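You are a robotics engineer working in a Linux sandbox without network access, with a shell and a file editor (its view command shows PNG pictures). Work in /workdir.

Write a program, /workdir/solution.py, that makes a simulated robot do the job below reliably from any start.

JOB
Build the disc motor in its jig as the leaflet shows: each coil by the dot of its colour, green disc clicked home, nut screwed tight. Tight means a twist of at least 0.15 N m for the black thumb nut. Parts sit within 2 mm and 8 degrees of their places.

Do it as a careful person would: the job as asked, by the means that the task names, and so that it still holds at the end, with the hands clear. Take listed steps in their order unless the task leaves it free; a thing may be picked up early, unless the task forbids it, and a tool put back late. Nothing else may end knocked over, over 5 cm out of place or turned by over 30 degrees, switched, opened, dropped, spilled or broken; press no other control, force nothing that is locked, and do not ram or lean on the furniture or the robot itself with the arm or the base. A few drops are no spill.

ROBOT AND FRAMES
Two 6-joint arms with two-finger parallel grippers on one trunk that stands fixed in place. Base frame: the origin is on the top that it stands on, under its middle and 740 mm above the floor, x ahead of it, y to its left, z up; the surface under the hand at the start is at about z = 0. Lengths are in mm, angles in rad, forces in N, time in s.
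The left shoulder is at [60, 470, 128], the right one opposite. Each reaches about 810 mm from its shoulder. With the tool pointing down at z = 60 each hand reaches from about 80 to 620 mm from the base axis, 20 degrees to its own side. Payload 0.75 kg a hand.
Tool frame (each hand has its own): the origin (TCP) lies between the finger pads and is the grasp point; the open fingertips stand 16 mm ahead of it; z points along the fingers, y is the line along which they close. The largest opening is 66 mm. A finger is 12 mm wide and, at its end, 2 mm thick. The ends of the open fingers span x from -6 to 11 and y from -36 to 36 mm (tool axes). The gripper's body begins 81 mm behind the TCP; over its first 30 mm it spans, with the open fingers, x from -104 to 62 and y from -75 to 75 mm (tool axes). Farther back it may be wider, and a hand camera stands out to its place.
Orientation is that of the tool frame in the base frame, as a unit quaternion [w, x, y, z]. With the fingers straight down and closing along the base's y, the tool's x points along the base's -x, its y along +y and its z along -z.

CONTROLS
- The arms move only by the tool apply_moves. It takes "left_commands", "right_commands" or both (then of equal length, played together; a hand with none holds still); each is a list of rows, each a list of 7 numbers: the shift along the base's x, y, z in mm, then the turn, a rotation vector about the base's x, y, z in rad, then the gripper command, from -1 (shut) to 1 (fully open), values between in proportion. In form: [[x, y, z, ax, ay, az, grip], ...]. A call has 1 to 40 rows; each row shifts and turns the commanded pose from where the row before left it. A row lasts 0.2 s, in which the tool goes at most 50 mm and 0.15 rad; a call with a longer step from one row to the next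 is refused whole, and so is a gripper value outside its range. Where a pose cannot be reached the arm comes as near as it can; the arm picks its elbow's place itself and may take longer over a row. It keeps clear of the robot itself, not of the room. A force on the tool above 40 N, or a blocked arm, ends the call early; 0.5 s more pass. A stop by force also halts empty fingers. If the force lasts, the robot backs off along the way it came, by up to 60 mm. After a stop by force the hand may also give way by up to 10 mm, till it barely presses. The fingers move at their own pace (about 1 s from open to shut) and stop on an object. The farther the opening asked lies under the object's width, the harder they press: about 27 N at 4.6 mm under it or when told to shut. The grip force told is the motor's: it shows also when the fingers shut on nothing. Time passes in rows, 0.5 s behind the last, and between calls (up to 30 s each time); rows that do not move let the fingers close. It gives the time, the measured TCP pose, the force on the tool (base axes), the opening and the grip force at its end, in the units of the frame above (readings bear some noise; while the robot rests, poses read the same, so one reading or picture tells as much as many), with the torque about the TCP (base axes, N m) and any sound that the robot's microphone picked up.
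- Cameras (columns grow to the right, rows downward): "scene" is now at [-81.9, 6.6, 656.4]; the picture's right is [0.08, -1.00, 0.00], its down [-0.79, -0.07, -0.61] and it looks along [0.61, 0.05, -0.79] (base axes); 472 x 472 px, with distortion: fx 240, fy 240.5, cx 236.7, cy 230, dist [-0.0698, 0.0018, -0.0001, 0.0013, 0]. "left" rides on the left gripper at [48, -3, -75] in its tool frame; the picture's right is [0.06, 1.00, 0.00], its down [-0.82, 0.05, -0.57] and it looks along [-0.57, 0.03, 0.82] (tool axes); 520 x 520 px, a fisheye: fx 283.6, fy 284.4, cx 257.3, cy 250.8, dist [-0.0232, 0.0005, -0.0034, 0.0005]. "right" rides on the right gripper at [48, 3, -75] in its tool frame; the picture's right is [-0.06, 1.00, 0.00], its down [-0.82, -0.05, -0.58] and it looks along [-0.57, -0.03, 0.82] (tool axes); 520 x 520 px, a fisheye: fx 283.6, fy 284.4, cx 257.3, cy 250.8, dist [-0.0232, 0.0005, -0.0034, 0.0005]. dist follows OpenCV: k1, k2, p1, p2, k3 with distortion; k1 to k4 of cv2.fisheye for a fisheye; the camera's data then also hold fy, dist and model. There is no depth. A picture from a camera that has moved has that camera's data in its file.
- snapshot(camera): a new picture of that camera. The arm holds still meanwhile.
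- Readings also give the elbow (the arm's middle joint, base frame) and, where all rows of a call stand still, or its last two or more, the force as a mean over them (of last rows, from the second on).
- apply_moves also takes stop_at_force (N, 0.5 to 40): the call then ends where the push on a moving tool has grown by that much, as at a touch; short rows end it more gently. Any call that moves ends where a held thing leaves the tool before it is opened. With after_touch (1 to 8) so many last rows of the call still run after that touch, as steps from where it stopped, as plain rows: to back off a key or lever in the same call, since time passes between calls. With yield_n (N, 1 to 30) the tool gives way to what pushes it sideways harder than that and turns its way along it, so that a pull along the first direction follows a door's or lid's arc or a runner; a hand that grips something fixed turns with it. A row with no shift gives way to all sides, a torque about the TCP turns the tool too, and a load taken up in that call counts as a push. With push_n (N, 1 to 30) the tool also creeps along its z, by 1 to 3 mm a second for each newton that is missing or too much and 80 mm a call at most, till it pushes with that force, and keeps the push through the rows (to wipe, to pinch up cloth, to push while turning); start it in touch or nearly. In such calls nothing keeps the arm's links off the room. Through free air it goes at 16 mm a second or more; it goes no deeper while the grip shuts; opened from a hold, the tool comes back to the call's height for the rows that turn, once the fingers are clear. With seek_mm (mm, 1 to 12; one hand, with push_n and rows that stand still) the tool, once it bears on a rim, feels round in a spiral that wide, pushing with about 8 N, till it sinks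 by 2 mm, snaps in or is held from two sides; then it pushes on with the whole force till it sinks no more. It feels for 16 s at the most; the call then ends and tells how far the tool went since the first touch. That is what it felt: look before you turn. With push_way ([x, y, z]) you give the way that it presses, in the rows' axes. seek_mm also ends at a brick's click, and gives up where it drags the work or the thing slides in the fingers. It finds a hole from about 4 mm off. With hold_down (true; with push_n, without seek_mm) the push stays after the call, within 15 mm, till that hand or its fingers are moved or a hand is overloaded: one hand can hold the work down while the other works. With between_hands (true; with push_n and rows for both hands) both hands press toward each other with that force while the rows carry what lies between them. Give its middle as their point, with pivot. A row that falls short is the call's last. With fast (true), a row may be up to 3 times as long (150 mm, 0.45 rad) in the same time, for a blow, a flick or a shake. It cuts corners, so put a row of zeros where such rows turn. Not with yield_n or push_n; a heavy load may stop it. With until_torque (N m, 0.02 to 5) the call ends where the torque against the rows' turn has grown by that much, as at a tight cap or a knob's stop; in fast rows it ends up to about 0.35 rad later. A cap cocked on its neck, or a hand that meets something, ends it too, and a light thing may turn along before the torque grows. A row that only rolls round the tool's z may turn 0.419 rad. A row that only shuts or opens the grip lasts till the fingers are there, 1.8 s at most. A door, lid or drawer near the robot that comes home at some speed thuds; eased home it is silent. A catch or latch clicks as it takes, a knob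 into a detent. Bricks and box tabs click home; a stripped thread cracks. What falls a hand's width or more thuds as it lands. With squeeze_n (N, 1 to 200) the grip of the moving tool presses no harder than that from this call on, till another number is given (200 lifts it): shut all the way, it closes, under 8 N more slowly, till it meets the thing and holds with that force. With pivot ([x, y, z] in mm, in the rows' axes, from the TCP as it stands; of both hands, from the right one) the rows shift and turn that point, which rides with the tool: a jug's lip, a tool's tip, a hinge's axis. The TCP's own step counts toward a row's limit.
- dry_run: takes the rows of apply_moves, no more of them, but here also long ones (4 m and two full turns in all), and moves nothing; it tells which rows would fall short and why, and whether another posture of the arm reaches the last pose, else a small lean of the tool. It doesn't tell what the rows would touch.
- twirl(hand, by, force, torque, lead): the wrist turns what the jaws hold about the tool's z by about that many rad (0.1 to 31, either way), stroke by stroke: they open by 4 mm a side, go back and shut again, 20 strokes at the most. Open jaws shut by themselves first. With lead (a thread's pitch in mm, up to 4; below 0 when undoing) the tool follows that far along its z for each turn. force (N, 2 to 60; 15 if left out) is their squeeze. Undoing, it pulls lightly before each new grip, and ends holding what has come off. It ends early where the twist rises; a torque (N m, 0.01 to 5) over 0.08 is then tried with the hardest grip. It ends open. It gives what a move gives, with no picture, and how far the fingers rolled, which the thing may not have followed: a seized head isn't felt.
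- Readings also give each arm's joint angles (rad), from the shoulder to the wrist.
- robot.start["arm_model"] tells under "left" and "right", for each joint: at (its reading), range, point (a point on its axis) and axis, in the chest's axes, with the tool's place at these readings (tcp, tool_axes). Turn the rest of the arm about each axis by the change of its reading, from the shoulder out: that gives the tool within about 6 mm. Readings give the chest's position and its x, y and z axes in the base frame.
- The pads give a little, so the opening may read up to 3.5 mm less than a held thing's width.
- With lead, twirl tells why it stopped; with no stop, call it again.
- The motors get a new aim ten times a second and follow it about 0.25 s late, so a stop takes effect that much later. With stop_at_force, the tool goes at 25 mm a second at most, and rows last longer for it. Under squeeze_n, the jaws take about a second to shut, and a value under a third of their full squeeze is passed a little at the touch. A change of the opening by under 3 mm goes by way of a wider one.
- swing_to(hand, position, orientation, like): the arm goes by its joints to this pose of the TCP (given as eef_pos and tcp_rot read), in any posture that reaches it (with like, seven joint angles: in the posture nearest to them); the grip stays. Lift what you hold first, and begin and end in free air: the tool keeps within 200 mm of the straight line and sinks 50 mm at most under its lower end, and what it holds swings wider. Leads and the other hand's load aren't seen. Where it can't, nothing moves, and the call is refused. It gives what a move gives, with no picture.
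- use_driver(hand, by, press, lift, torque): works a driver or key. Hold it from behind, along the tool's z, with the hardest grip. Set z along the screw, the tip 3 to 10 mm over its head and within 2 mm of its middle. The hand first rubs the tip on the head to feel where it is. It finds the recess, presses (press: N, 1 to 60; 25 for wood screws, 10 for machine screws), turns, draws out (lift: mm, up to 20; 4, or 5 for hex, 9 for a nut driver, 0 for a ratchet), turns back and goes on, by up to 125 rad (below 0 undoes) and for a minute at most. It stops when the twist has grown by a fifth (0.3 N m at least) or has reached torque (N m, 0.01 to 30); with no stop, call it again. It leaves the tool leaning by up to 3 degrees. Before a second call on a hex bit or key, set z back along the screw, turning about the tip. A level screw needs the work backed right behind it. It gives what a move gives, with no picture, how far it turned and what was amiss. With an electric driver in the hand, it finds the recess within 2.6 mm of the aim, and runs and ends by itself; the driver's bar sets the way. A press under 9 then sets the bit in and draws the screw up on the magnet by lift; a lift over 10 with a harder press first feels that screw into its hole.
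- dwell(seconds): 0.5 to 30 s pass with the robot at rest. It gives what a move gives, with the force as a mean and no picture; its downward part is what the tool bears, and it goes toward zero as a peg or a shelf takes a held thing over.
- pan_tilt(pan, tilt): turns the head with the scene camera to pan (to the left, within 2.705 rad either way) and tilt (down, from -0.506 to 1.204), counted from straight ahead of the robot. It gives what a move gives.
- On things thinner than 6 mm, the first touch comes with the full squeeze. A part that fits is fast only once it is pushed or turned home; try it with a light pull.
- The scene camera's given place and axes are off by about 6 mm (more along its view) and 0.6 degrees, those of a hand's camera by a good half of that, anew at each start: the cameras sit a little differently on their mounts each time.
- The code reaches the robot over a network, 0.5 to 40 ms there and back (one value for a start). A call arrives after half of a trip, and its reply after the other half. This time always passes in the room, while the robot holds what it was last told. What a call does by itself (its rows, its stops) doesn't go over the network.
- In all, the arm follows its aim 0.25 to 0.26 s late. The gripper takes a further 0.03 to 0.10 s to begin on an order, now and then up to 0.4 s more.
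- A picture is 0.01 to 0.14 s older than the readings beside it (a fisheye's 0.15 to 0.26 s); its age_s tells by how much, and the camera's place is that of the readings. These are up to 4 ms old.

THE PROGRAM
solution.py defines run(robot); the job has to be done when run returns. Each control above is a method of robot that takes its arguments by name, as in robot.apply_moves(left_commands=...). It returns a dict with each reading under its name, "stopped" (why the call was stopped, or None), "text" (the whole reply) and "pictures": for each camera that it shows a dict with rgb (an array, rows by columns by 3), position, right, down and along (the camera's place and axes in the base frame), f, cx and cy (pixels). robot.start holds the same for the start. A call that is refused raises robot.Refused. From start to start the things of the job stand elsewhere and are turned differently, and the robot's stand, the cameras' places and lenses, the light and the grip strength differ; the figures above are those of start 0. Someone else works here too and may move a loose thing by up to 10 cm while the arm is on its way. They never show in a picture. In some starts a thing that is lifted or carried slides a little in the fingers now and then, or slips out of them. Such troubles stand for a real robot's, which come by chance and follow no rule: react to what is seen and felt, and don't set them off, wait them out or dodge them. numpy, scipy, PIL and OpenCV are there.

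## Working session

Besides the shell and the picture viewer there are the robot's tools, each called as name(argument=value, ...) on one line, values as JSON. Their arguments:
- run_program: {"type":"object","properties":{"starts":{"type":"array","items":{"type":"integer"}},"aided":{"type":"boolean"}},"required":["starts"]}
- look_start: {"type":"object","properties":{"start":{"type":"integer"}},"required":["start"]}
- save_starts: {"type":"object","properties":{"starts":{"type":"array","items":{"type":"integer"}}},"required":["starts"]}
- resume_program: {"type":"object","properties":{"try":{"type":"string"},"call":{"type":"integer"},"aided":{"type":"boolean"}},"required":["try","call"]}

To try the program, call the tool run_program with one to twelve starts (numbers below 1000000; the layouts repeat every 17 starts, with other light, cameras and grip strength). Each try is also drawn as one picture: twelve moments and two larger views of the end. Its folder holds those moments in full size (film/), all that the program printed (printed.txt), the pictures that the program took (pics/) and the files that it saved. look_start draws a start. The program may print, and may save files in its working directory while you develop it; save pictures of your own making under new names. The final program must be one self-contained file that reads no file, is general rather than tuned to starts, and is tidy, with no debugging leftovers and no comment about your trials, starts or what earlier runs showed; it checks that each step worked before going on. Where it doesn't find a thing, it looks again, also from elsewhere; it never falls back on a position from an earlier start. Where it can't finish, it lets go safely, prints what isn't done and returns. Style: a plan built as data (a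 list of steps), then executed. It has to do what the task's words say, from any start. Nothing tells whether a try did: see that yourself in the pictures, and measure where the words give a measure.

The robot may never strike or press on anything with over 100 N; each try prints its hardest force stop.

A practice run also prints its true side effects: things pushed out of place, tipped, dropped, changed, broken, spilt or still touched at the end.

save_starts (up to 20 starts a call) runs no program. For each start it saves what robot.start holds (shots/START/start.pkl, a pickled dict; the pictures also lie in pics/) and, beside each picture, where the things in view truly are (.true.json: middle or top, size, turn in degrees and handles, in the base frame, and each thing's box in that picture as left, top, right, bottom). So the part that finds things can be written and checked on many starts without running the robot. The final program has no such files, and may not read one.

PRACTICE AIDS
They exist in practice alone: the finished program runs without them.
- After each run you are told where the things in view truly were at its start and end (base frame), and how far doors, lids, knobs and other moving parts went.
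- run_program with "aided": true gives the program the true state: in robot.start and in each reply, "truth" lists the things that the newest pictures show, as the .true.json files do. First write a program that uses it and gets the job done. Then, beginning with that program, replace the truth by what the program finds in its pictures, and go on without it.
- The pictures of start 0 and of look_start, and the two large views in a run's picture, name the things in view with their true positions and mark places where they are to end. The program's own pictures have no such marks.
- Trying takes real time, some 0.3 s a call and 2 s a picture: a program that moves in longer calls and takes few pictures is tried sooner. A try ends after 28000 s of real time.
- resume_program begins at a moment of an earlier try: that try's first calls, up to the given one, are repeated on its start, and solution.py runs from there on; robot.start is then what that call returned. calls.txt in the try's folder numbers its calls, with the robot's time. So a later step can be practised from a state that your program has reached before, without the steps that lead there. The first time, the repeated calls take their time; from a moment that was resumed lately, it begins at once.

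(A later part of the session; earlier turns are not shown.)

```bash
cd /workdir && cat src/50_motion.py src/60_room.py src/65_search.py
```

```text
# ---------------------------------------------------------------- moving an arm

SIDES = {"left": 1, "right": -1}
SHOULDER = np.array([60.0, 470.0, 128.0])
MOUNTS = {"left": Pose((48, -3, -74.7), turn(np.array([-28.09, -26.44, 83.63]) * DEG)),
          "right": Pose((48, 3, -74.7), turn(np.array([-26.89, -28.52, 90.22]) * DEG))}
FINGERTIPS = Pose((PAD_X, 0, TIP))


class Arm:
    """One arm with its hand camera.

    Friction makes each joint trail its aim by about PLAY, so the aim is kept that far ahead in
    the way the joint is going.  A joint that is set moving stops within about SLIP of its goal.
    """
    PLAY = np.array([5, 13, 8.5, 2.3, 2.3, 5]) / 1000
    SLIP = np.array([1.5, 3, 4, 0, 0, 0]) / 1000
    STIFFNESS = np.array([100, 230, 250, 70, 100, 30]) * 1000.0
    SAG = np.array([0, 1.5, 3.3, 0, 0, 0]) / 1000

    def __init__(self, robot, side, base):
        self.robot, self.side, self.sign = robot, side, SIDES[side]
        self.shoulder = SHOULDER * [1, self.sign, 1]
        self.calibration = Calibration(base @ Pose(self.shoulder))
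        self.mount = MOUNTS[side]
        self.heard_snap = False
        self.read(robot.start)
        self.aim, self.grip = self.q, FULL_OPENING

    def read(self, reply):
        """Takes in a reply; the joint angles and the tool's pose refine each other."""
        q = np.delete(reply[self.side + "_joint angles"], 2) * [-self.sign, 1, 1, -self.sign, 1, -self.sign]
        told = Pose(reply[self.side + "_eef_pos"] - self.shoulder,
                    Rotation.from_quat(np.roll(reply[self.side + "_tcp_rot"], -1)).as_matrix())
        weights = np.array(3 * [0.006] + 3 * [0.6])
        slopes = jacobian(q) * weights[:, None]
        self.q = q + np.linalg.solve(slopes.T @ slopes + np.eye(6), slopes.T @ (weights * told.minus(forward(q))))
        self.opening = reply[self.side + "_opening"]
        self.heard_snap |= "snap" in str(reply.get("heard"))
        self.reply = reply

    @property
    def tool(self):
        return self.calibration.tool(self.q)

    @property
    def root(self):
        return self.calibration.shoulder.p

    @property
    def bears(self):
        return self.reply[self.side + "_wrist_force"][2] > 8

    def joints(self, tool):
        return self.calibration.joints(tool)

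    def picture(self):
        view = View(self.robot.snapshot(camera=self.side)["pictures"][self.side])
        view.pose = self.tool @ self.mount
        mask_gripper(view, self.mount, self.opening)
        return view

    def order(self, control, **arguments):
        try:
            self.read(control(**arguments))
        except self.robot.Refused as refusal:
            raise Setback(f"the robot refused a move ({refusal})") from refusal

    def send(self, aims, **options):
        """Plays one row for each of these joint aims; tells whether they all ran."""
        poses = [forward(aim - self.SAG * weight_torques(aim)) for aim in [self.aim, *aims]]
        rows = [[*map(float, b.minus(a)), 2 * self.grip / FULL_OPENING - 1] for a, b in zip(poses, poses[1:])]
        for first in range(0, len(rows), 40):
            self.order(self.robot.apply_moves, **{self.side + "_commands": rows[first:first + 40]}, **options)
            if self.reply["stopped"] or "push_n" in options:
                self.aim = self.q
                return False
        self.aim = aims[-1]
        return True

    def rest(self, rows=2):
        self.send(rows * [self.aim])

    def set_grip(self, opening, **options):
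        self.grip = float(np.clip(opening, 0, FULL_OPENING))
        self.send(2 * [self.aim], **options)

    def is_snagged(self):
        """Whether something hangs on the fingers: it then moves in the picture when only they should."""
        before = self.picture()
        self.set_grip(20)
        after = self.picture()
        self.set_grip(FULL_OPENING)
        was, now = (cv2.blur(opponent(view.rgb)[..., 1:], (7, 7)) for view in (before, after))
        change = now - np.clip(now, cv2.erode(was, np.ones((11, 11))), cv2.dilate(was, np.ones((11, 11))))
        beyond = ndimage.binary_erosion(before.open * after.open, iterations=25)
        return np.sum(norm(change[beyond]) > 0.15) > 300

    def follow(self, waypoints, pace=30, rest=0, free=True):
        """Leads the joints through the waypoints, at up to `pace` mm a row.

        In free air, where the arm comes to rest also tells where its aim truly lies.
        """
        aims, q, lead, run = [], self.q, self.aim - self.q, np.zeros(6)
        for goal in waypoints:
            step = goal - q
            rows = norm((jacobian(q + step / 2) @ step).reshape(2, 3)) / [pace, 0.1]
            way = np.sign(step) * (np.abs(step) > 0.12 * self.PLAY)
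            lead = np.where(way, way * np.maximum(way * lead, self.PLAY), lead)
            run = np.where(run * lead > 0, run, 0) + step
            aims += list(np.linspace(q, goal, int(rows.max()) + 2)[1:] + lead)
            q = goal
        if not self.send(self.within_row_limits(aims) + rest * aims[-1:]):
            raise Setback(f"the {self.side} arm was stopped on its way")
        if free:
            lag = self.aim - self.q
            lag += 0.6 * (np.abs(run) > 0.025) * (np.sign(run) * self.PLAY - lag)
            self.aim = self.q + np.clip(lag, -self.PLAY - 0.008, self.PLAY + 0.008)

    def within_row_limits(self, aims):
        done, pending = [self.aim], aims[::-1]
        while pending:
            step = forward(pending[-1]).minus(forward(done[-1]))
            if norm(step[:3]) < 49 and norm(step[3:]) < 0.148:
                done.append(pending.pop())
            else:
                pending.append((done[-1] + pending[-1]) / 2)
        return done[1:]

    def straight(self, tool, **options):
        """Moves the tool along a straight line."""
        start = self.tool
        step = tool.minus(start)
        shares = np.linspace(0, 1, int(norm(step[:3]) / 15) + 2)[1:]
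        path = [self.joints(start.nudged(share * step)) for share in shares]
        self.follow(np.clip(path, JOINT_LOW, JOINT_HIGH), **options)

    def rise(self, height):
        self.straight(self.tool.raised(height), pace=10, rest=2)

    def slopes(self, hold):
        """How `hold`, a frame on the tool, moves with the joints."""
        return np.kron(np.eye(2), self.tool.R @ forward(self.q).R.T) @ jacobian(self.q, hold.p)

    def correction(self, hold, goal, tolerance):
        """The joint step that best brings `hold` to the goal.

        The large joints stay where friction holds them unless moving them gains more than their slip costs.
        """
        error = goal.minus(self.tool @ hold) / tolerance
        slopes = self.slopes(hold) / np.c_[tolerance]
        choices = []
        for large in np.ndindex(2, 2, 2):
            used = slopes * [*large, 1, 1, 1]
            step = np.linalg.lstsq(used, error, rcond=None)[0]
            choices.append((np.sum((error - used @ step) ** 2) + np.sum((used * self.SLIP) ** 2), step))
        return min(choices, key=lambda choice: choice[0])[1]

    def settle(self, hold, goal, tolerance, rounds=8):
        """Corrects in free air till `hold` is near enough to the goal; each round asks a little less."""
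        for count in range(rounds):
            if self.bears or np.all(np.abs(goal.minus(self.tool @ hold)) < tolerance * (1 + 0.15 * count)):
                return
            self.follow([self.q + 0.8 * self.correction(hold, goal, tolerance)], pace=8)

    def sink(self, hold, depth):
        """Lowers `hold` from the shoulder, so that it pushes straight down on whatever it meets."""
        step = np.linalg.lstsq(self.slopes(hold)[:3] * [0, 1, 0, 1, 1, 0], -depth * UP, rcond=None)[0]
        self.follow([self.q + step], pace=3, free=False)

    def press(self, hold, force):
        """Bears down with about this force (N) on what `hold` rests on; no force leaves the arm slack."""
        aim = self.q - force * self.slopes(hold)[2] / self.STIFFNESS
        self.send(self.within_row_limits(list(np.linspace(self.aim, aim, 4)[1:])))

    def seek(self, reach):
        """Feels round in a spiral, bearing down, till what is held sinks in."""
        self.send(2 * [self.aim], push_n=6, seek_mm=reach, push_way=[0, 0, -1])

    def twirl(self, **options):
        self.order(self.robot.twirl, hand=self.side, **options)
        self.aim, self.grip = self.q, FULL_OPENING
# ---------------------------------------------------------------- what stands where

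LEAFLET_FOOT = 166.0
LEAFLET_NORMAL = unit((-2.1, 0, 1))
GRIPPER_BODY = np.array([(x, y, z) for z in (-81, -125) for x in (-40, 10, 62) for y in (-75, -25, 25, 75)]
                        + [(x, y, z) for z in (-95, -165) for x in (-110, -75) for y in (-35, 0, 35)]
                        + [(x, y, -200) for x in (-35, 35) for y in (-35, 35)], float)


def leaning(direction, lean):
    """Tool axes: the camera looks toward `direction`, and the fingers point that way by `lean`."""
    return rot_z(direction) @ rot_y(-lean) @ DOWN


def gripper_skin(opening):
    levels = TIP - np.array([0, 4, 9, 15, 22, 30, 40, 52, 66, 82])
    return np.vstack([finger_points(opening, levels).reshape(-1, 3), GRIPPER_BODY])


@dataclass(eq=False)
class Part:
    """A part as it was last seen; the merit tells how well it matched the picture."""
    kind: Kind
    pose: Pose
    merit: float = 0.0
    examined: bool = False
    mounted: bool = False

    @property
    def middle(self):
        return self.pose.outer(self.kind.middle)

    @property
    def blocker(self):
        return self.pose, self.kind.outline.cylinders

    def columns(self):
        """Upright cylinders (x, y, radius, top) that enclose it."""
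        slant = norm(self.pose.axis[:2])
        for radius, bottom, top in self.kind.outline.cylinders:
            x, y, z = self.pose.outer((bottom + top) / 2 * UP)
            half = (top - bottom) / 2
            yield x, y, np.hypot(radius, slant * half), z + radius * slant + half * abs(self.pose.axis[2])


def gap(aside, above):
    """The signed distance from a column, given those from its flank and from its top."""
    return np.hypot(np.maximum(aside, 0), np.maximum(above, 0)) + np.minimum(np.maximum(aside, above), 0)


class Clutter:
    """Whatever bulky lies on the table beside the board, taken to be a steep heap of some height."""
    CELL = 5.0
    CORNER = np.array([-450.0, -700.0])
    SLOPE = 2.0
    TOP = 150.0

    def __init__(self, scene):
        points = ground_grid(*(np.arange(low, -low, self.CELL) for low in self.CORNER), 0)
        tint = cv2.blur(opponent(scene.colours(points))[..., 1:], (3, 3))
        beside = np.abs(points[..., 1]) > BOARD_HALF[1] + 20
        table = np.median(tint[~beside & (points[..., 0] < -BOARD_HALF[0])], 0)
        covered = beside & scene.shows(points) & (norm(tint - table) > 0.2)
        self.covered = ndimage.binary_opening(covered, np.ones((9, 9)))
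        self.aside = self.CELL * (ndimage.distance_transform_edt(~self.covered)
                                  - ndimage.distance_transform_edt(self.covered))

    def distance(self, points):
        aside = ndimage.map_coordinates(self.aside, (points[:, :2] - self.CORNER).T / self.CELL, order=1, mode="nearest")
        return np.maximum((points[:, 2] + self.SLOPE * aside) / np.hypot(1, self.SLOPE), points[:, 2] - self.TOP)


class Obstacles:
    """The fixed things, the clutter and the given parts."""

    def __init__(self, clutter, parts):
        columns = [(0, 0, radius, top + 1) for radius, _, top in SHAFT]
        columns += [(*on_ring(POST_RING, angle, 5), POST_TOP) for _, angle in POSTS]
        self.columns = np.array(columns + [column for part in parts for column in part.columns()])
        self.clutter = clutter

    def distance(self, points):
        z = points[:, 2]
        aside = norm(points[:, None, :2] - self.columns[:, :2]) - self.columns[:, 2]
        return np.min([gap(aside, z[:, None] - self.columns[:, 3]).min(1), z, self.clutter.distance(points),
                       gap(outside_box(points, BOARD_HALF), z - BOARD_TOP),
                       gap(outside_box(points, JIG_HALF), z - PLATE_TOP),
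                       (points - (LEAFLET_FOOT, 0, 0)) @ LEAFLET_NORMAL], 0)
# ---------------------------------------------------------------- searching a picture for parts

PRESENT = 0.3
LIKELY = 0.45
SURE = 0.63


def resting_ways(kind, spot, perches):
    """Lists of ways a part may lie near this spot, the likelier first; each way is its axes and its lowest level."""
    around = spot + circle(kind.radius + 8, 0, 16)[:, :3]
    floor = floor_height(around)
    levels = {*floor, *perches}
    rolls = [rot_z(roll) for roll in evenly(12 if kind.keyed else 1) / 2]
    flips = (0, np.pi) if kind.small and not kind.reversible else (0,)

    def ways(directions, tilts, every=1, heights=levels):
        return [(rot_z(direction) @ rot_y(tilt * DEG + flip) @ roll, level) for flip in flips
                for direction in directions for tilt in tilts for roll in rolls[::every] for level in heights]

    flat = ways([0], [0])
    upright = len(flat) // (2 if kind.keyed else 1)
    yield flat[:upright]
    others = flat[upright:] + ways(evenly(10 * kind.small) / 2, [90], 3)
    if np.ptp(floor):
        downhill = heading((floor.mean() - floor) @ around)
        others += ways([downhill - wrap(downhill, np.pi / 2)], (28, 40, 52, 64) if kind.small else (8, 13), 1,
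                       [floor.min()])
    yield others
    if max(levels) > BOARD_TOP:
        yield ways(evenly(12), (20, 45, 68) if kind.small else (10, 22), 3)


class Search:
    """Finds parts in one view: by their paint where to look, and by their outline what lies there and how."""
    RANGE = 320.0
    CELL = 2.5

    def __init__(self, view, obstacles, blockers=()):
        self.view, self.obstacles, self.blockers = view, obstacles, [(Pose(), SHAFT), *blockers]
        self.ground = ground_grid(np.arange(-330, 180, self.CELL), np.arange(-420, 420, self.CELL), 0)
        self.ground[..., 2] = floor_height(self.ground) + 8
        self.pixels = view.project(self.ground)
        self.wanted = view.shows(self.ground)
        self.colours = opponent(view.smooth, 3)
        board = self.wanted & (floor_height(self.ground) == BOARD_TOP)
        if board.any():
            self.colours -= np.median(sample(self.colours, self.pixels[board]), 0)
        self.wanted &= norm(self.ground - view.pose.p) < min(self.RANGE, 1.9 * (view.pose.p[2] - BOARD_TOP))
        self.wanted[self.wanted] = obstacles.clutter.distance(self.ground[self.wanted]) > 0

    def leave_out_fittings(self):
        self.wanted &= (outside_box(self.ground, JIG_HALF) > 4) & (outside_box(self.ground - LABEL, LABEL_HALF) > 6)

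    def leave_out(self, part):
        ground, eye = part.pose.inner(self.ground[self.wanted]), part.pose.inner(self.view.pose.p)
        self.wanted[self.wanted] = covered_share(1.2 * ground - 0.2 * eye, eye, part.kind.outline.cylinders, 5) == 0
        self.blockers.append(part.blocker)

    def spots(self, kind):
        """Wanted places that show more of the kind's paint than their surroundings do."""
        paint = sample(kind.paint.match(self.colours) * self.view.open, self.pixels)
        near, wide = (cv2.GaussianBlur(paint, (0, 0), size * kind.radius / self.CELL) for size in (0.55, 1.5))
        density = near - 0.8 * wide
        while (density * self.wanted).max() > (0.05 if kind.keyed else 0.13):
            spot = self.ground.reshape(-1, 3)[(density * self.wanted).argmax()]
            density[norm(self.ground - spot) < 1.5 * kind.radius] = 0
            yield spot

    def paint_overlap(self, kind, pose):
        """How well the paint that is seen covers the paint that a part in this pose would show, from 0 to 1."""
        eye = pose.inner(self.view.pose.p)
        sight = unit(kind.middle - eye)
        aside = unit(np.cross(sight, (0.1, 0.2, 1)))
        window = shift_grid(aside, np.cross(sight, aside), kind.radius + 8, kind.radius / 11)
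        behind = 2 * (kind.middle + window[norm(window) < kind.radius + 8]) - eye
        share = covered_share(behind, eye, kind.outline.cylinders, 0)
        hits = behind + np.where(share > 0, share, 0.5)[:, None] * (eye - behind)
        shown = unhidden(self.view, pose.outer(hits), self.blockers)
        expected = shown & (share > 0) & kind.paint.covers(*hits.T)
        seen = shown * kind.paint.match(sample(self.colours, self.view.project(pose.outer(hits))))
        return (seen * expected).sum() / (np.maximum(seen, expected).sum() + 1)

    def fit(self, kind, guess):
        fit = fit_lying(kind, guess, self.view, self.blockers)
        return fit, (edge_agreement(kind.outline, fit.pose, self.view, self.blockers) + fit.support) / 2

    def confirm(self, kind, pose, reach=7):
        """The part that lies within a few millimetres of this pose, with the merit of its edges alone."""
        _, guess = best_shift(kind.outline, pose, self.view, shift_grid(*np.eye(3)[:2], reach, 0.7), self.blockers)
        fit, edges = self.fit(kind, guess)
        return Part(kind, fit.pose, edges)

    def judge(self, kind, guess):
        fit, edges = self.fit(kind, guess)
        paint = min(1, 0.45 + 0.85 * self.paint_overlap(kind, fit.pose))
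        in_sight = min(1, 0.15 + np.mean(self.view.shows(fit.pose.outer(kind.skin))),
                       0.4 + fit.count / len(kind.outline.seen_from(fit.pose.inner(self.view.pose.p))))
        unusual = fit.pose.tilt > 110 * DEG if kind.keyed else abs(fit.pose.axis[2]) < 0.3
        return Part(kind, fit.pose, edges * paint * in_sight ** 2 * (0.87 if unusual else 1))

    def identify(self, kind, spot):
        """The likeliest part of this kind in the line of sight to the spot."""
        def in_line(height):
            return eye + (spot - eye) * (height - eye[2]) / (spot - eye)[2]

        eye, found = self.view.pose.p, []
        shifts = shift_grid(*np.eye(3)[:2], 6 + 0.4 * kind.radius, norm(spot - eye) / 180)
        perches = [round(top) for x, y, radius, top in self.obstacles.columns
                   if radius > 14 and norm(in_line(top + 5)[:2] - (x, y)) < radius + 5]
        for ways in resting_ways(kind, spot, perches):
            guesses = []
            for axes, level in ways:
                middle = in_line(level - ((kind.skin - kind.middle) @ axes[2]).min())
                pose = Pose(middle - axes @ kind.middle, axes)
                guesses.append(best_shift(kind.outline, pose, self.view, shifts, self.blockers))
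            guesses.sort(key=lambda guess: -guess[0])
            guesses = sorted(guesses[:15], key=lambda guess: -guess[0] - 0.5 * self.paint_overlap(kind, guess[1]))
            found += [self.judge(kind, pose) for _, pose in guesses[:4]]
            if max(part.merit for part in found) > SURE:
                break
        return max(found, key=lambda part: part.merit)

    def parts(self, kinds):
        """The likely parts of these kinds."""
        for kind in kinds:
            for spot in self.spots(kind):
                part = self.identify(kind, spot)
                if part.merit > (SURE if kind.small else LIKELY):
                    self.leave_out(part)
                if part.merit > LIKELY:
                    yield part
```

```bash
cd /workdir && cat src/70_plan.py
```

```text
# ---------------------------------------------------------------- choosing grasps

PEGS = np.array([(x, y) for x in (-70, 0, 70) for y in (120, 180, 245)] + [(-72, -165), (72, -165)], float)
LEANS = np.array([0, 12, 24, 34, -12, -24, -34]) * DEG
TURNING_LEANS = np.array([54, 48, 42, -42]) * DEG
REGRASP_COST = 5.0
TIP_HALF = 4.6


@dataclass
class Goal:
    """Where a part is to be let go: its pose, the turns about the upright that are as good, and the way in."""
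    pose: Pose
    spins: np.ndarray
    approach: float
    final: bool = False
    square: bool = False


@dataclass
class Move:
    """One carry: the arm, the part's pose in the tool frame, the fingers' opening before, and the target."""
    cost: float
    arm: Arm = None
    hold: Pose = None
    opening: float = 0.0
    target: Pose = None
    final: bool = False


def cheapest(moves):
    return min(moves, key=lambda move: move.cost, default=Move(np.inf))


def grasp(kind, pose, axes, ground):
    """The tool's pose with these axes, its fingers as deep round the part as the ground allows."""
    low, high = kind.grip_levels
    middle = pose.outer((low + high) / 2 * UP)
    across, along = ground.axis @ axes[:, 0], -ground.axis @ axes[:, 2]
    depth = min((ground.inner(middle)[2] - TIP_HALF * abs(across)) / along, (high - low) / 2 + 0.5)
    return Pose(middle + depth * axes[:, 2], axes) @ Pose((0 if kind is NUT else -PAD_X, 0, -TIP))


class Planner:
    """Finds the cheapest next carry on a part's way to its goal; grasps like those that failed cost more."""

    def __init__(self, arms, obstacles, kind, failed_grasps):
        self.arms, self.obstacles, self.kind, self.failed_grasps = arms, obstacles, kind, failed_grasps
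        self.skins = {gap: gripper_skin(self.kind.grip_width + 2 * gap) for gap in (7, 4.5, 2.5)}
        self.wanted = np.minimum(2.5 + 0.15 * (TIP - self.skins[7][:, 2]), 14)

    def strain(self, arm, tool, rise):
        """The cost of the arm's postures at this pose and that far above it."""
        cost = 0.0
        for pose in (tool.raised(rise), tool):
            q = arm.calibration.joints(pose, exact=False)
            margin = np.minimum(q - JOINT_LOW, JOINT_HIGH - q)
            if margin.min() < 0.03:
                return np.inf
            cost += np.sum(np.maximum(1 - margin / [0.2, 0.2, 0.6, 0.5, 0.3, 0.5], 0) ** 2 * [1, 1, 3, 1, 1, 1])
        return cost + 0.05 * q[5] ** 2 + 0.2 * q[3] ** 2

    def crowding(self, tool, gap):
        """The cost of the gripper's nearness to other things; the ground under the fingertips is no such thing."""
        points = tool.outer(self.skins[gap])
        points[:, 2] += 1.5
        room = self.obstacles.distance(points)
        wanted = np.minimum(self.wanted, points[:, 2] - points[:, 2].min() + 1.0)
        return 15 * np.maximum(1 - room / wanted, 0).max() ** 2 if room.min() > 0 else np.inf

    def grasps(self, pose):
        """Tool poses that take the part as it lies, each with a key that tells how it is then held."""
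        kind = self.kind
        if pose.tilt < 25 * DEG:
            ground = pose @ Pose(kind.grip_levels[0] * UP)
            for direction in evenly(4 if kind.keyed else 24):
                for lean in np.r_[LEANS, TURNING_LEANS[1:3]]:
                    yield (direction * kind.keyed, lean), grasp(kind, pose, pose.R @ leaning(direction, lean), ground)
            return
        ground = Pose(pose.outer(kind.skin)[:, 2].min() * UP)
        if pose.tilt > 155 * DEG:
            directions = heading(pose.R[:, 0]) + evenly(4 if kind.keyed else 24)
        else:
            directions = heading(pose.axis) + evenly(2)
        for direction in directions:
            for lean in np.r_[LEANS, TURNING_LEANS]:
                key = direction * (kind.keyed or len(directions) == 2), lean
                yield key, grasp(kind, pose, leaning(direction, lean), ground)

    def picks(self, pose):
        """For each way of holding the part, the cheapest way to take it so."""
        best = {}
        for key, tool in self.grasps(pose):
            crowding, gap = min((self.crowding(tool, gap) + 0.1 * (7 - gap) ** 2, gap) for gap in self.skins)
            likeness = sum(np.exp(-norm(tool.minus(other) / np.repeat([25, 0.6], 3)) ** 2) for other in self.failed_grasps)
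            for arm in self.arms if crowding < np.inf else ():
                cost = crowding + 6 * likeness + 0.6 * self.strain(arm, tool, 35) + 2 * key[1] ** 2
                if cost < best.get((arm, key), Move(np.inf)).cost:
                    best[arm, key] = Move(cost, arm, tool.inverse() @ pose, self.kind.grip_width + 2 * gap)
        return sorted(best.values(), key=lambda move: move.cost)

    def carries(self, picks, goal, sequel=lambda target: 0.0, limit=np.inf):
        """The cheapest carry to the goal; `sequel` tells what it costs to go on from a target."""
        best = Move(limit)
        for pick in picks:
            slant = np.pi - pick.hold.tilt
            askew = abs(wrap(heading(pick.hold.R[1]), np.pi / 2)) * self.kind.keyed
            if goal.final and (slant > (3 if goal.square else 38) * DEG or askew > 12 * DEG):
                continue
            for spin in goal.spins:
                target = Pose(goal.pose.p, rot_z(spin) @ goal.pose.R)
                tool = target @ pick.hold.inverse()
                cost = pick.cost + 3 * goal.final * slant ** 2
                for more in (lambda: self.strain(pick.arm, tool, goal.approach), lambda: self.crowding(tool, 2.5),
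                             lambda: sequel(target)):
                    cost += more() if cost < best.cost else 0
                if cost < best.cost:
                    best = Move(cost, pick.arm, pick.hold, pick.opening, target, goal.final)
        return best if best.arm else Move(np.inf)

    def free_spots(self, near, count=3):
        """Level places with room for the part, well within both arms' reach."""
        spots = ground_grid(np.arange(-220, 121, 10), np.arange(-250, 251, 10), 0).reshape(-1, 3)
        spots[:, 2] = floor_height(spots)
        columns = self.obstacles.columns
        room = np.min([(norm(spots[:, None, :2] - columns[:, :2]) - columns[:, 2]).min(1),
                       norm(spots[:, None, :2] - PEGS).min(1) - 8, outside_box(spots, JIG_HALF),
                       np.abs(outside_box(spots, BOARD_HALF))], 0) - self.kind.radius
        cost = np.where(room > 8, (np.maximum(30 - room, 0) / 12) ** 2, np.inf) + norm(spots - near) / 250
        cost += sum((np.maximum(norm((spots - arm.root)[:, :2]) - 470, 0) / 70) ** 2 for arm in self.arms)
        cost[spots[:, 0] < self.arms[0].root[0] + 90] = np.inf
        while count and cost.min() < np.inf:
            spot = spots[cost.argmin()]
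            cost[norm(spots - spot) < 60] = np.inf
            count -= 1
            yield spot

    def put_aside(self, held, near):
        return cheapest(self.carries([held], Goal(Pose(spot), evenly(24), 25)) for spot in self.free_spots(near))

    def by_way_of_upright(self, picks, spot, goal, limit):
        known = {}

        def sequel(target):
            key = round(heading(target.R[:, 0]) / DEG) % 180 * self.kind.keyed
            if key not in known:
                known[key] = REGRASP_COST + self.carries(self.picks(target), goal).cost
            return known[key]

        return self.carries(picks, Goal(Pose(spot), evenly(24), 25), sequel, limit)

    def by_way_of_flank(self, pick, spot, limit):
        def sequel(target):
            return 2 * REGRASP_COST + self.carries(self.picks(target), Goal(Pose(spot), evenly(8), 25)).cost

        axes = rot_y(np.pi / 2) @ rot_z(np.pi / 2 - heading(pick.hold.R[1]))
        return self.carries([pick], Goal(Pose(spot + self.kind.radius * UP, axes), evenly(12), 25), sequel, limit)

    def next_move(self, pose, goal, held=None):
        """Straight to the goal if that is easy enough; else to a place where the part can be taken anew."""
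        picks = [held] if held else self.picks(pose)
        best = self.carries(picks, goal)
        for spot in self.free_spots(pose.p):
            if best.cost > REGRASP_COST + 1:
                best = cheapest([best, self.by_way_of_upright(picks, spot, goal, best.cost)])
        for spot in self.free_spots(pose.p, 2):
            for pick in picks:
                if best.cost > 3 * REGRASP_COST:
                    best = cheapest([best, self.by_way_of_flank(pick, spot, best.cost)])
        return best
```

```bash
cd /workdir && cat src/80_bench.py
```

```text
# ---------------------------------------------------------------- looking round

NEAR_STATIONS = [np.array([x, y, BOARD_TOP]) for y in (-190, -40, 110, 255) for x in (-110, 90)]
FAR_STATIONS = [np.array([x, y, BOARD_TOP]) for y in (-280, -120, 30, 180, 320) for x in (-220, -10, 140)]


class Bench:
    """The two arms, and what is known of the things before them."""

    def __init__(self, robot):
        self.robot = robot
        self.parts = []
        self.arms = []
        self.clutter = None
        self.lost_at = {}

    def set_up(self):
        scene = View(self.robot.start["pictures"]["scene"])
        board, _ = match_stator(scene, (350, 0), 200, 3, np.arange(-12, 12.1, 3) * DEG)
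        scene.pose = board.inverse() @ scene.pose
        self.clutter = Clutter(scene)
        arms = [Arm(self.robot, side, board.inverse()) for side in SIDES]
        self.arms = [arm for arm in arms if not arm.is_snagged()]
        for arm in self.arms:
            self.calibrate(arm)
        for station in NEAR_STATIONS:
            self.look_over(station, 220)

    def obstacles(self, without=None):
        return Obstacles(self.clutter, [part for part in self.parts if part is not without])

    def blockers(self, without=None):
        return [part.blocker for part in self.parts if part is not without]

    def calibrate(self, arm):
        for count, (swing, distance) in enumerate(((0, 200), (-35, 165), (35, 165))):
            view = self.look_at(arm, PLATE_TOP * UP, distance, swing * DEG)
            guess = Pose()
            if not count:
                view.pose, view.open[:] = arm.mount, 1
                arm.mount = find_fingers([view], FULL_OPENING).pose.inverse() @ arm.mount
                view = arm.picture()
                guess, _ = match_stator(view, (0, 0), 45, 1.5, np.arange(-9, 9.1, 1.5) * DEG)
            self.sight_stator(arm, view, guess)

    def sight_stator(self, arm, view, guess=Pose(), blockers=()):
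        """Fits the stator to the view, and learns from that where the hand is."""
        fit = fit_outline(STATOR, guess, [view], stiffness(3 * [4] + 3 * [0.03]), (5, 4, 3, 2, 1.2, 1.2), blockers)
        if fit.count < 80 or fit.support < 0.5:
            return False
        tool = fit.pose.inverse() @ arm.tool
        lever = np.eye(6)
        lever[:3, 3:] = np.cross(np.eye(3), tool.p).T
        covariance = 4 * np.linalg.inv(fit.information + stiffness(3 * [10] + 3 * [0.1]))
        arm.calibration.learn(arm.q, tool, lever @ covariance @ lever.T)
        view.pose = tool @ arm.mount
        return True

    def park(self, arm):
        place = Pose(arm.root + (240, -40 * arm.sign, 130), DOWN)
        if norm(arm.tool.p - place.p) > 40:
            self.travel(arm, place)

    def make_way(self, arm):
        for other in self.arms:
            if other is not arm:
                self.park(other)

    def travel(self, arm, tool, load=np.zeros((0, 3)), without=None, **options):
        """Up, across and down, no higher than the things in between ask."""
        obstacles = self.obstacles(without)
        skin = np.vstack([gripper_skin(max(arm.opening, arm.grip)), load])
        start = arm.tool
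        for height in min(start.p[2], tool.p[2]) + np.arange(0, 200, 12):
            ends = [np.clip(arm.joints(end.raised(max(height - end.p[2], 0))), JOINT_LOW, JOINT_HIGH)
                    for end in (start, tool)]
            count = int(norm(ends[1] - ends[0]) / 0.03) + 2
            if all(obstacles.distance(arm.calibration.tool(q).outer(skin)).min() > 10 for q in np.linspace(*ends, count)):
                break
        rise = [start.raised(z - start.p[2]) for z in np.arange(start.p[2] + 20, height - 5, 20)]
        fall = [tool.raised(z - tool.p[2]) for z in np.arange(tool.p[2], height - 5, 20)[::-1]]
        path = [*map(arm.joints, rise), *ends, *map(arm.joints, fall)]
        arm.follow(np.clip(path, JOINT_LOW, JOINT_HIGH), **options)

    def viewpoint(self, arm, target, distance, swing, pitch=35 * DEG):
        """A tool pose from which the camera sees the target, as nearly as may be from this side."""
        obstacles, skin = self.obstacles(), gripper_skin(FULL_OPENING)
        changes = sorted(np.ndindex(13, 6, 4), key=lambda c: abs(c[0] - 6) + 1.1 * c[1] + 2.5 * c[2])
        for aside, lower, farther in changes:
            direction = heading(target - arm.root) + swing + (aside - 6) * 15 * DEG
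            axes = leaning(direction, pitch + (6 * lower - 30) * DEG)
            eye = target - distance * (1 + 0.25 * farther) * (axes @ (-0.5, 0, 0.866))
            tool = Pose(eye - axes @ arm.mount.p, axes)
            if in_range(arm.joints(tool)) and obstacles.distance(tool.outer(skin)).min() > 16:
                return tool
        return None

    def look_at(self, arm, target, distance, swing=0.0):
        tool = self.viewpoint(arm, target, distance, swing)
        if tool is None:
            raise Setback(f"the {arm.side} hand cannot get a view")
        self.make_way(arm)
        arm.grip = FULL_OPENING
        self.travel(arm, tool, rest=2)
        return arm.picture()

    def look_over(self, target, distance, swing=0.0, sought=None):
        """Looks at a place with the nearer arm that can, and takes note of the parts in view."""
        for arm in sorted(self.arms, key=lambda arm: norm(arm.root - target)):
            with suppress(Setback):
                self.take_note(self.look_at(arm, target, distance, swing), sought)
                return

    def take_note(self, view, sought=None):
        """Adds what the view shows; a sought kind is also looked for on the jig and on the large parts."""
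        search = Search(view, self.obstacles())
        if not sought:
            search.leave_out_fittings()
        for part in self.parts:
            if part.merit > SURE and (part.kind.small or not sought):
                search.leave_out(part)
        for part in search.parts([kind for kind in KINDS if self.still_loose(kind) and sought in (None, kind)]):
            rivals = [other for other in self.parts if other.kind.small == part.kind.small
                      and norm(other.middle - part.middle) < (8 if other.mounted else 1.3 * part.kind.radius)]
            if all(other.merit < part.merit for other in rivals):
                self.parts = [other for other in self.parts if other not in rivals] + [part]
                self.note('seen', part.kind.name, part.middle, part.pose.tilt / DEG, part.merit)

    def still_loose(self, kind):
        return sum(step.kind is kind for step in PLAN) - sum(part.kind is kind and part.mounted for part in self.parts)

    def candidates(self, kind):
        loose = [part for part in self.parts if part.kind is kind and not part.mounted]
        return sorted(loose, key=lambda part: -part.merit)[:self.still_loose(kind)]

    def lose(self, part, place):
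        self.parts = [other for other in self.parts if other is not part]
        self.lost_at[part.kind] = np.array([*place[:2], floor_height(place) + 8])

    def examine(self, part):
        """Looks closely, from two sides, at a part that is doubtful or lies awkwardly, and finds it anew."""
        self.lose(part, part.middle)
        for swing in (-35, 35):
            self.look_over(part.middle, 120 + part.kind.radius, swing * DEG, part.kind)
        for other in self.parts:
            other.examined |= other.kind is part.kind and norm(other.middle - part.middle) < 30

    def find(self, kind):
        """The loose parts of this kind; if none is known, looks where it went astray and then everywhere."""
        last = self.lost_at.get(kind, PLATE_TOP * UP)
        looks = [(last, 190, 0), (last, 190, 45 * DEG)]
        for stations, swing in ((NEAR_STATIONS, -20 * DEG), (FAR_STATIONS, 20 * DEG)):
            looks += [(station, 210, swing) for station in sorted(stations, key=lambda station: norm(station - last))]
        for _ in range(len(looks) + 8):
            parts = self.candidates(kind)
            trusted = [part for part in parts if part.examined or part.merit > SURE and part.pose.tilt < 20 * DEG]
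            if trusted:
                return trusted
            if parts:
                self.examine(parts[0])
            elif looks:
                self.look_over(*looks.pop(0), kind)
        raise Setback(f"no loose {kind.name} is to be seen")
```

```bash
cd /workdir && cat src/90_fit.py dev/log.py dev/build.py dev/probe.py
```

```text
# ---------------------------------------------------------------- mounting a part

ROUGHLY = np.array([1.2, 1.2, 4, 0.025, 0.025, 0.03])
CLOSELY = np.array([0.7, 0.7, 2.5, 0.02, 0.02, 0.025])
FINELY = np.array([0.4, 0.4, 2.2, 0.014, 0.014, 0.016])
CARRIES_PER_STEP = 14
NUT_TORQUE = 0.25
NUT_PITCH = 1.0
NUT_TRAVEL = 6.0
NUT_STROKE = 5.0


class Mounting:
    """The work on one step of the plan."""

    def __init__(self, bench, step):
        self.bench, self.step, self.kind = bench, step, step.kind
        self.goal = Goal(step.seat, evenly(2 if step.kind.keyed else 24), step.entry + 12, True, step.kind is NUT)
        self.arm = self.part = self.hold = None
        self.failed_grasps = []

    def carry_out(self):
        trouble = Setback("it could not be brought into a good grip")
        for _ in range(CARRIES_PER_STEP):
            parts = self.bench.find(self.kind)
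            try:
                if self.carry([part for part in parts if self.step.guides(part.pose)] or parts):
                    return
            except Setback as setback:
                self.bench.note('SETBACK', str(setback))
                trouble = setback
                self.recover()
        raise trouble

    def carry(self, parts):
        """Moves the handiest part once: onto its seat if it can be held for that, else to a better place."""
        moves = [(self.planner(part).next_move(part.pose, self.goal), part) for part in parts]
        move, self.part = min(moves, key=lambda pair: pair[0].cost)
        if not move.arm:
            raise Setback("there is no way to take it as it lies")
        self.arm = move.arm
        self.arm.heard_snap = False
        self.bench.note('==', self.kind.name, move.arm.side, move.cost, 'slant', 180 - move.hold.tilt / DEG, move.final, self.part.middle, move.target.p)
        self.take(move)
        if not self.step.guides(self.part.pose):
            self.arm.rise(22)
            self.inspect()
            move = self.planner(self.part).next_move(self.part.pose, self.goal, Move(0, self.arm, self.hold))
            if not move.arm:
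                raise Setback("there is no way to go on with it as it is held")
            if not move.final:
                self.set_down(move.target)
                return False
            self.thread_on(move.target)
        {"rest": self.let_go, "click": self.click, "screw": self.screw}[self.step.fastening]()
        self.check_seat(move.target)
        return True

    def planner(self, part):
        return Planner(self.bench.arms, self.bench.obstacles(part), self.kind, self.failed_grasps)

    @property
    def held(self):
        return self.arm.tool @ self.hold

    def recover(self):
        """Sets the part down if it is still held; else lifts the hand clear and looks at the place."""
        if self.hold:
            with suppress(Setback):
                self.arm.rise(20)
                self.inspect()
                move = self.planner(self.part).put_aside(Move(0, self.arm, self.hold), self.part.middle)
                self.set_down(move.target or self.part.pose)
                return
        place = self.part.middle
        if self.hold:
            place = self.held.p
            self.let_go()
        self.bench.lose(self.part, place)
        self.bench.look_over(self.bench.lost_at[self.kind], 200)

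    def take(self, move):
        """Looks at the part from just above it, goes down and grips it."""
        def short():
            return (arm.tool @ move.hold).p[2] - part.pose.p[2]

        bench, arm, kind, part = self.bench, self.arm, self.kind, self.part
        hover = np.ptp(part.pose.outer(kind.skin)[:, 2]) + 16 if kind.small else np.ptp(kind.grip_levels) + 18
        bench.make_way(arm)
        arm.grip = move.opening
        bench.travel(arm, part.pose.raised(hover) @ move.hold.inverse(), rest=2)
        view = arm.picture()
        seen = Search(view, bench.obstacles(part), bench.blockers(part)).confirm(kind, part.pose)
        bench.note('hover', seen.pose.minus(part.pose), seen.merit, view=view, kind=kind, hold=arm.tool.inverse() @ seen.pose)
        if seen.merit < PRESENT:
            raise Setback("it is no longer where it was seen")
        part.pose = seen.pose
        self.failed_grasps.append(part.pose @ move.hold.inverse())
        arm.settle(move.hold, part.pose.raised(hover - 8), ROUGHLY)
        arm.straight(part.pose.raised(5) @ move.hold.inverse(), pace=6)
        arm.settle(move.hold, part.pose.raised(5), CLOSELY)
        for _ in range(2):
            if short() > -0.5 and not arm.bears:
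                arm.sink(move.hold, min(short(), 7) + 2)
        bench.note('at part', (arm.tool @ move.hold).minus(part.pose))
        if short() > 5:
            raise Setback("the fingers do not get down beside it")
        self.hold = arm.tool.inverse() @ part.pose
        arm.set_grip(0)
        self.check_grip()
        self.failed_grasps.pop()

    def check_grip(self):
        if abs(self.arm.opening + 2.5 - self.kind.grip_width) > 6:
            raise Setback("it is not between the fingers")

    def inspect(self):
        """Sees how the part sits in the fingers."""
        self.check_grip()
        view = self.arm.picture()
        fit = fit_held(self.kind, self.arm.tool, self.hold, view)
        self.bench.note('held', (self.arm.tool.inverse() @ fit.pose).minus(self.hold), fit.support, self.arm.opening, view=view, kind=self.kind, hold=self.arm.tool.inverse() @ fit.pose)
        if fit.support > PRESENT:
            self.hold = self.arm.tool.inverse() @ fit.pose
        return view

    def bring(self, target):
        self.bench.travel(self.arm, target @ self.hold.inverse(), self.hold.outer(self.kind.skin), self.part, rest=2)
        return self.inspect()

    def let_go(self):
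        arm, self.hold = self.arm, None
        arm.press(FINGERTIPS, 0)
        arm.set_grip(arm.opening + 9)
        arm.rise(32)

    def set_down(self, target):
        arm, part = self.arm, self.part
        self.bring(target.raised(18))
        arm.straight(target.raised(6) @ self.hold.inverse(), pace=8)
        arm.settle(self.hold, target.raised(6), ROUGHLY)
        arm.sink(self.hold, self.held.p[2] - target.p[2] + 3)
        self.bench.note('down', self.held.minus(target))
        part.pose, part.examined = Pose((*self.held.p[:2], target.p[2]), target.R), True
        self.let_go()

    def thread_on(self, seat):
        """Slides the held part over its post or the shaft, as far down as it goes freely."""
        bench, arm, entry = self.bench, self.arm, self.step.entry
        taken = self.hold
        for _ in range(3):
            view = self.bring(seat.raised(entry + 12))
            slid = self.hold.minus(taken)
            if norm(slid[:3]) > 4 or norm(slid[3:]) > 5 * DEG:
                raise Setback("it slid in the fingers")
            if self.kind.keyed:
                bench.sight_stator(arm, view, Pose(), [*bench.blockers(self.part), Part(self.kind, self.held).blocker])
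            arm.straight(seat.raised(entry + 5) @ self.hold.inverse(), pace=6)
            arm.settle(self.hold, seat.raised(entry + 5), FINELY)
            bench.note('settled', self.held.minus(seat))
            if self.slide_down(seat):
                return
            arm.rise(self.step.mouth + 10 - self.held.p[2])
        raise Setback("it does not go down to its seat")

    def slide_down(self, seat):
        """Goes down stage by stage, and feels round for the way on wherever the part bears before it is guided."""
        def height():
            self.bench.note('   at', self.held.minus(seat))
            return self.held.p[2] - seat.p[2]

        arm, step, level, seeks = self.arm, self.step, self.step.entry, 2
        arm.sink(self.hold, height() - level + 6)
        while (now := height()) > 3 and not arm.heard_snap:
            if now < level - 2.5 and step.fastening != "screw":
                if now > 11:
                    arm.straight(seat.raised(max(now - 12, 5)) @ self.hold.inverse(), pace=5, free=False)
                else:
                    arm.sink(self.hold, now + 2)
            elif now < step.guided:
                break
            elif seeks:
                seeks -= 1
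                arm.seek(3)
                self.bench.note('SEEK', extra(arm.reply))
                self.check_grip()
            else:
                return False
            level = now
        arm.press(self.hold, 6)
        self.inspect()
        return arm.heard_snap or height() < step.guided + 1

    def click(self):
        """Presses till the snap is heard; a disc that is home already shows that by its height."""
        for force in (10, 16, 24):
            self.arm.press(self.hold, force)
            self.bench.note('click', force, self.arm.heard_snap, self.held.p)
            if self.arm.heard_snap:
                break
        home = self.arm.heard_snap or self.held.p[2] < self.step.seat.p[2] + 1
        self.let_go()
        if not home:
            raise Setback("it does not click home")

    def screw(self):
        """Turns the nut down stroke by stroke, centring the hand anew each time, till the twist has risen."""
        arm, foot, travel = self.arm, np.array([*self.held.p[:2], self.step.seat.p[2]]), NUT_TRAVEL
        self.hold = None
        for _ in range(16):
            arm.twirl(by=NUT_STROKE, force=20, torque=NUT_TORQUE, lead=NUT_PITCH)
            self.bench.note('twirl', extra(arm.reply), arm.tool.outer(TIP * UP), 180 - arm.tool.tilt / DEG, arm.opening, arm.reply['time'], arm.q[5])
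            if arm.reply["stopped"]:
                break
            travel = max(travel - NUT_PITCH * arm.reply["fingers rolled"] / (2 * np.pi), 0)
            arm.grip = self.kind.grip_width + 20
            arm.follow([np.r_[arm.q[:5], -NUT_STROKE / 2]])
            upright = leaning(heading(-arm.tool.R[:, 0]), 0)
            arm.settle(Pose(TIP * UP), Pose(foot + travel * UP, upright), CLOSELY)
            self.bench.note('centred', arm.tool.outer(TIP * UP), arm.reply['time'])
        tight = "torque asked for" in str(arm.reply["stopped"])
        self.let_go()
        if not tight:
            raise Setback("it does not tighten")

    def check_seat(self, seat):
        """Sees that the part has stayed on its seat."""
        bench, part = self.bench, self.part
        view = self.arm.picture()
        search = Search(view, bench.obstacles(part), bench.blockers(part))
        seen = max((search.confirm(self.kind, seat.raised(height), 1.5) for height in np.arange(0, 21, 2.5)),
                   key=lambda seen: seen.merit)
        bench.note('check', seen.pose.minus(seat), seen.merit, view=view, kind=self.kind, hold=self.arm.tool.inverse() @ seen.pose)
        if seen.merit < PRESENT or norm(seen.pose.p - seat.p) > 5:
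            raise Setback("it is not on its seat")
        part.pose, part.merit, part.mounted = seat, 1.0, True


def run(robot):
    bench, pending = Bench(robot), list(PLAN)
    try:
        bench.set_up()
        while pending:
            Mounting(bench, pending[0]).carry_out()
            pending.pop(0)
        print("The motor is built and its nut is tight.")
    except Setback as setback:
        print(f"Stopped at the {pending[0].kind.name}: {setback}.")
        print("Not done:", ", ".join(step.kind.name for step in pending))
    for arm in bench.arms:
        with suppress(Setback):
            bench.park(arm)
import pickle, traceback
np.set_printoptions(precision=1, suppress=True, linewidth=200)
LOG = []; NOTES = open('notes.txt', 'w')
TAG = ['']
TRUTH = {}
def D6(e): return e * [1, 1, 1, 57.3, 57.3, 57.3]
_picture = Arm.picture
class Tap:
    def __init__(s, robot):
        s._r = robot; s.start = robot.start; s.Refused = robot.Refused; s.n = 0; s.last = None
    def __getattr__(s, name):
        def call(**k):
            s.n += 1; s.last = getattr(s._r, name)(**k); return s.last
        return call
def picture(self):
    v = _picture(self); r = self.robot.last
    v.entry = dict(side=self.side, picture=r['pictures'][self.side], q=self.q.copy(), pose=(v.pose.p, v.pose.R), opening=self.opening, tag=TAG[0],
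                    mount=(self.mount.p, self.mount.R), truth=r.get('truth'), call=self.robot.n, notes=[])
    LOG.append(v.entry)
    return v
Arm.picture = picture
def save(b):
    for e in LOG:
        e['late'] = e['pose']
        for a in b.arms:
            if a.side == e['side']: P = a.calibration.tool(e['q']) @ a.mount; e['late'] = (P.p, P.R)
    pickle.dump(dict(log=LOG, moves=MOVES, truth=b.robot.start.get('truth'), cal={a.side: a.calibration.values for a in b.arms}), open('log.pkl', 'wb'))
_sight = Bench.sight_stator
def sight(self, arm, view, *a, **k):
    t = arm.tool; ok = _sight(self, arm, view, *a, **k)
    if ok: view.entry['fit'] = (view.pose.p, view.pose.R)
    if VERBOSE: print('  sight', arm.side[0], ok, D6((view.pose @ arm.mount.inverse()).minus(t)), file=NOTES)
    return ok
Bench.sight_stator = sight
VERBOSE = True
MOVES = []
_send = Arm.send
def send(self, aims, **k):
    a0, q0 = self.aim.copy(), self.q.copy(); ok = _send(self, aims, **k); r = self.reply
    MOVES.append(dict(side=self.side, a0=a0, q0=q0, aims=np.array(aims), q=self.q.copy(), k=k, call=self.robot.n, tag=TAG[0], grip=self.grip, opening=self.opening,
                      force=r[self.side + '_wrist_force'], moment=r[self.side + '_moment'], text=r['text'], stopped=r['stopped'], time=r['time'], tool=(self.tool.p, self.tool.R)))
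    return ok
Arm.send = send
def note(self, what, *vals, view=None, kind=None, hold=None):
    if view is not None: view.entry.update(kind=kind.name, hold=(hold.p, hold.R))
    if VERBOSE: print(' ', self.robot.n, what, *[D6(v) if np.shape(v) == (6,) else v if isinstance(v, (str, bool)) else np.round(v, 2) for v in vals], file=NOTES, flush=True)
Bench.note = note
NAMES = {'red motor coil': COILS['red'], 'yellow motor coil': COILS['yellow'], 'blue motor coil': COILS['blue'], 'steel thrust bearing': BEARING,
         'motor rotor': ROTOR, 'brass collar': COLLAR, 'green contact disc': DISC, 'black thumb nut': NUT}
def true_parts(truth, S=None):
    if S is None: S = np.array([t for t in truth if t['name'] == 'motor stator'][0]['centre']) * [1, 1, 0]
    return [Part(NAMES[t['name']], Pose((*(t['centre'] - S)[:2], t['foot_top_z'][0]), rot_z(t['yaw'] * DEG))) for t in truth if t['name'] in NAMES], S
def extra(r): return ' | '.join(l for l in r['text'].split('\n') if not l.startswith(('left_', 'right_', 'chest', 'head', 'time', 'left joints', 'right joints')))

import time as _time
T0 = _time.time(); STATES = {}; BENCH = []
def P2(p): return (p.p, p.R)
def dump(b): return dict(arms=[dict(side=a.side, sh=P2(a.calibration.shoulder), v=a.calibration.values, si=list(a.calibration.sightings), mount=P2(a.mount), aim=a.aim, grip=a.grip) for a in b.arms],
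    parts=[(p.kind.name, P2(p.pose), p.merit, p.examined, p.mounted) for p in b.parts], aside=b.clutter.aside.astype(np.int16))
_co = Mounting.carry_out
def carry_out(self):
    TAG[0] = self.kind.name; self.bench.note('STEP', self.kind.name, round(_time.time() - T0)); _co(self)
Mounting.carry_out = carry_out
_ca = Mounting.carry
def carry(self, parts):
    STATES[self.bench.robot.n] = dump(self.bench); return _ca(self, parts)
Mounting.carry = carry
_init = Bench.__init__
def init(self, robot): _init(self, robot); BENCH.append(self)
Bench.__init__ = init
_run = run
def run(robot):
    try: _run(Tap(robot))
    except Exception: print(traceback.format_exc()[-900:])
    save(BENCH[0]); pickle.dump(STATES, open('states.pkl', 'wb')); NOTES.flush()
    print(round(_time.time() - T0), 's;', '; '.join(l.strip()[:50] for l in open('notes.txt') if 'SETBACK' in l), '; seeks', open('notes.txt').read().count('SEEK'))
import glob,sys
parts=[open(f).read().rstrip('\n') for f in sorted(glob.glob('/workdir/src/[0-9]*.py'))]
parts+=[open('/workdir/dev/'+f).read().rstrip('\n') for f in sys.argv[1:]]
src='\n\n\n'.join(parts)+'\n'
compile(src,'solution.py','exec')
open('/workdir/solution.py','w').write(src); print(len(src.split('\n')),'lines')
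def run(robot):
    rng = np.random.default_rng(0); out = []
    for side in SIDES:
        arm = Arm(robot, side, Pose())
        while len(out) < (250 if side == 'left' else 500):
            tool = Pose((rng.uniform(90, 260), rng.uniform(-200, 200), rng.uniform(15, 120)), leaning(rng.uniform(0, 6.3), rng.uniform(-40, 55) * DEG))
            q = arm.joints(tool)
            if not in_range(q) or (tool.p - 200 * tool.axis)[0] > 200 or (tool.p - 200 * tool.axis)[0] < 20: continue
            via = [np.r_[-arm.sign * 0.5, q[1:]], np.r_[0.5 * (q[0] - arm.sign * 0.5), q[1:]], q]
            P = [forward(x) for x in [arm.q, (arm.q + via[0]) / 2] + via]
            try: r = robot.dry_run(**{side + '_commands': [[*map(float, b.minus(a)), 1] for a, b in zip(P, P[1:])]})['text']
            except robot.Refused as e: r = 'REF ' + str(e)
            out.append((side, q, r))
            if _time.time() - T0 > (200 if side == 'left' else 400): break
    pickle.dump(out, open('probe.pkl', 'wb')); print(len(out), out[0][2][:300])
```

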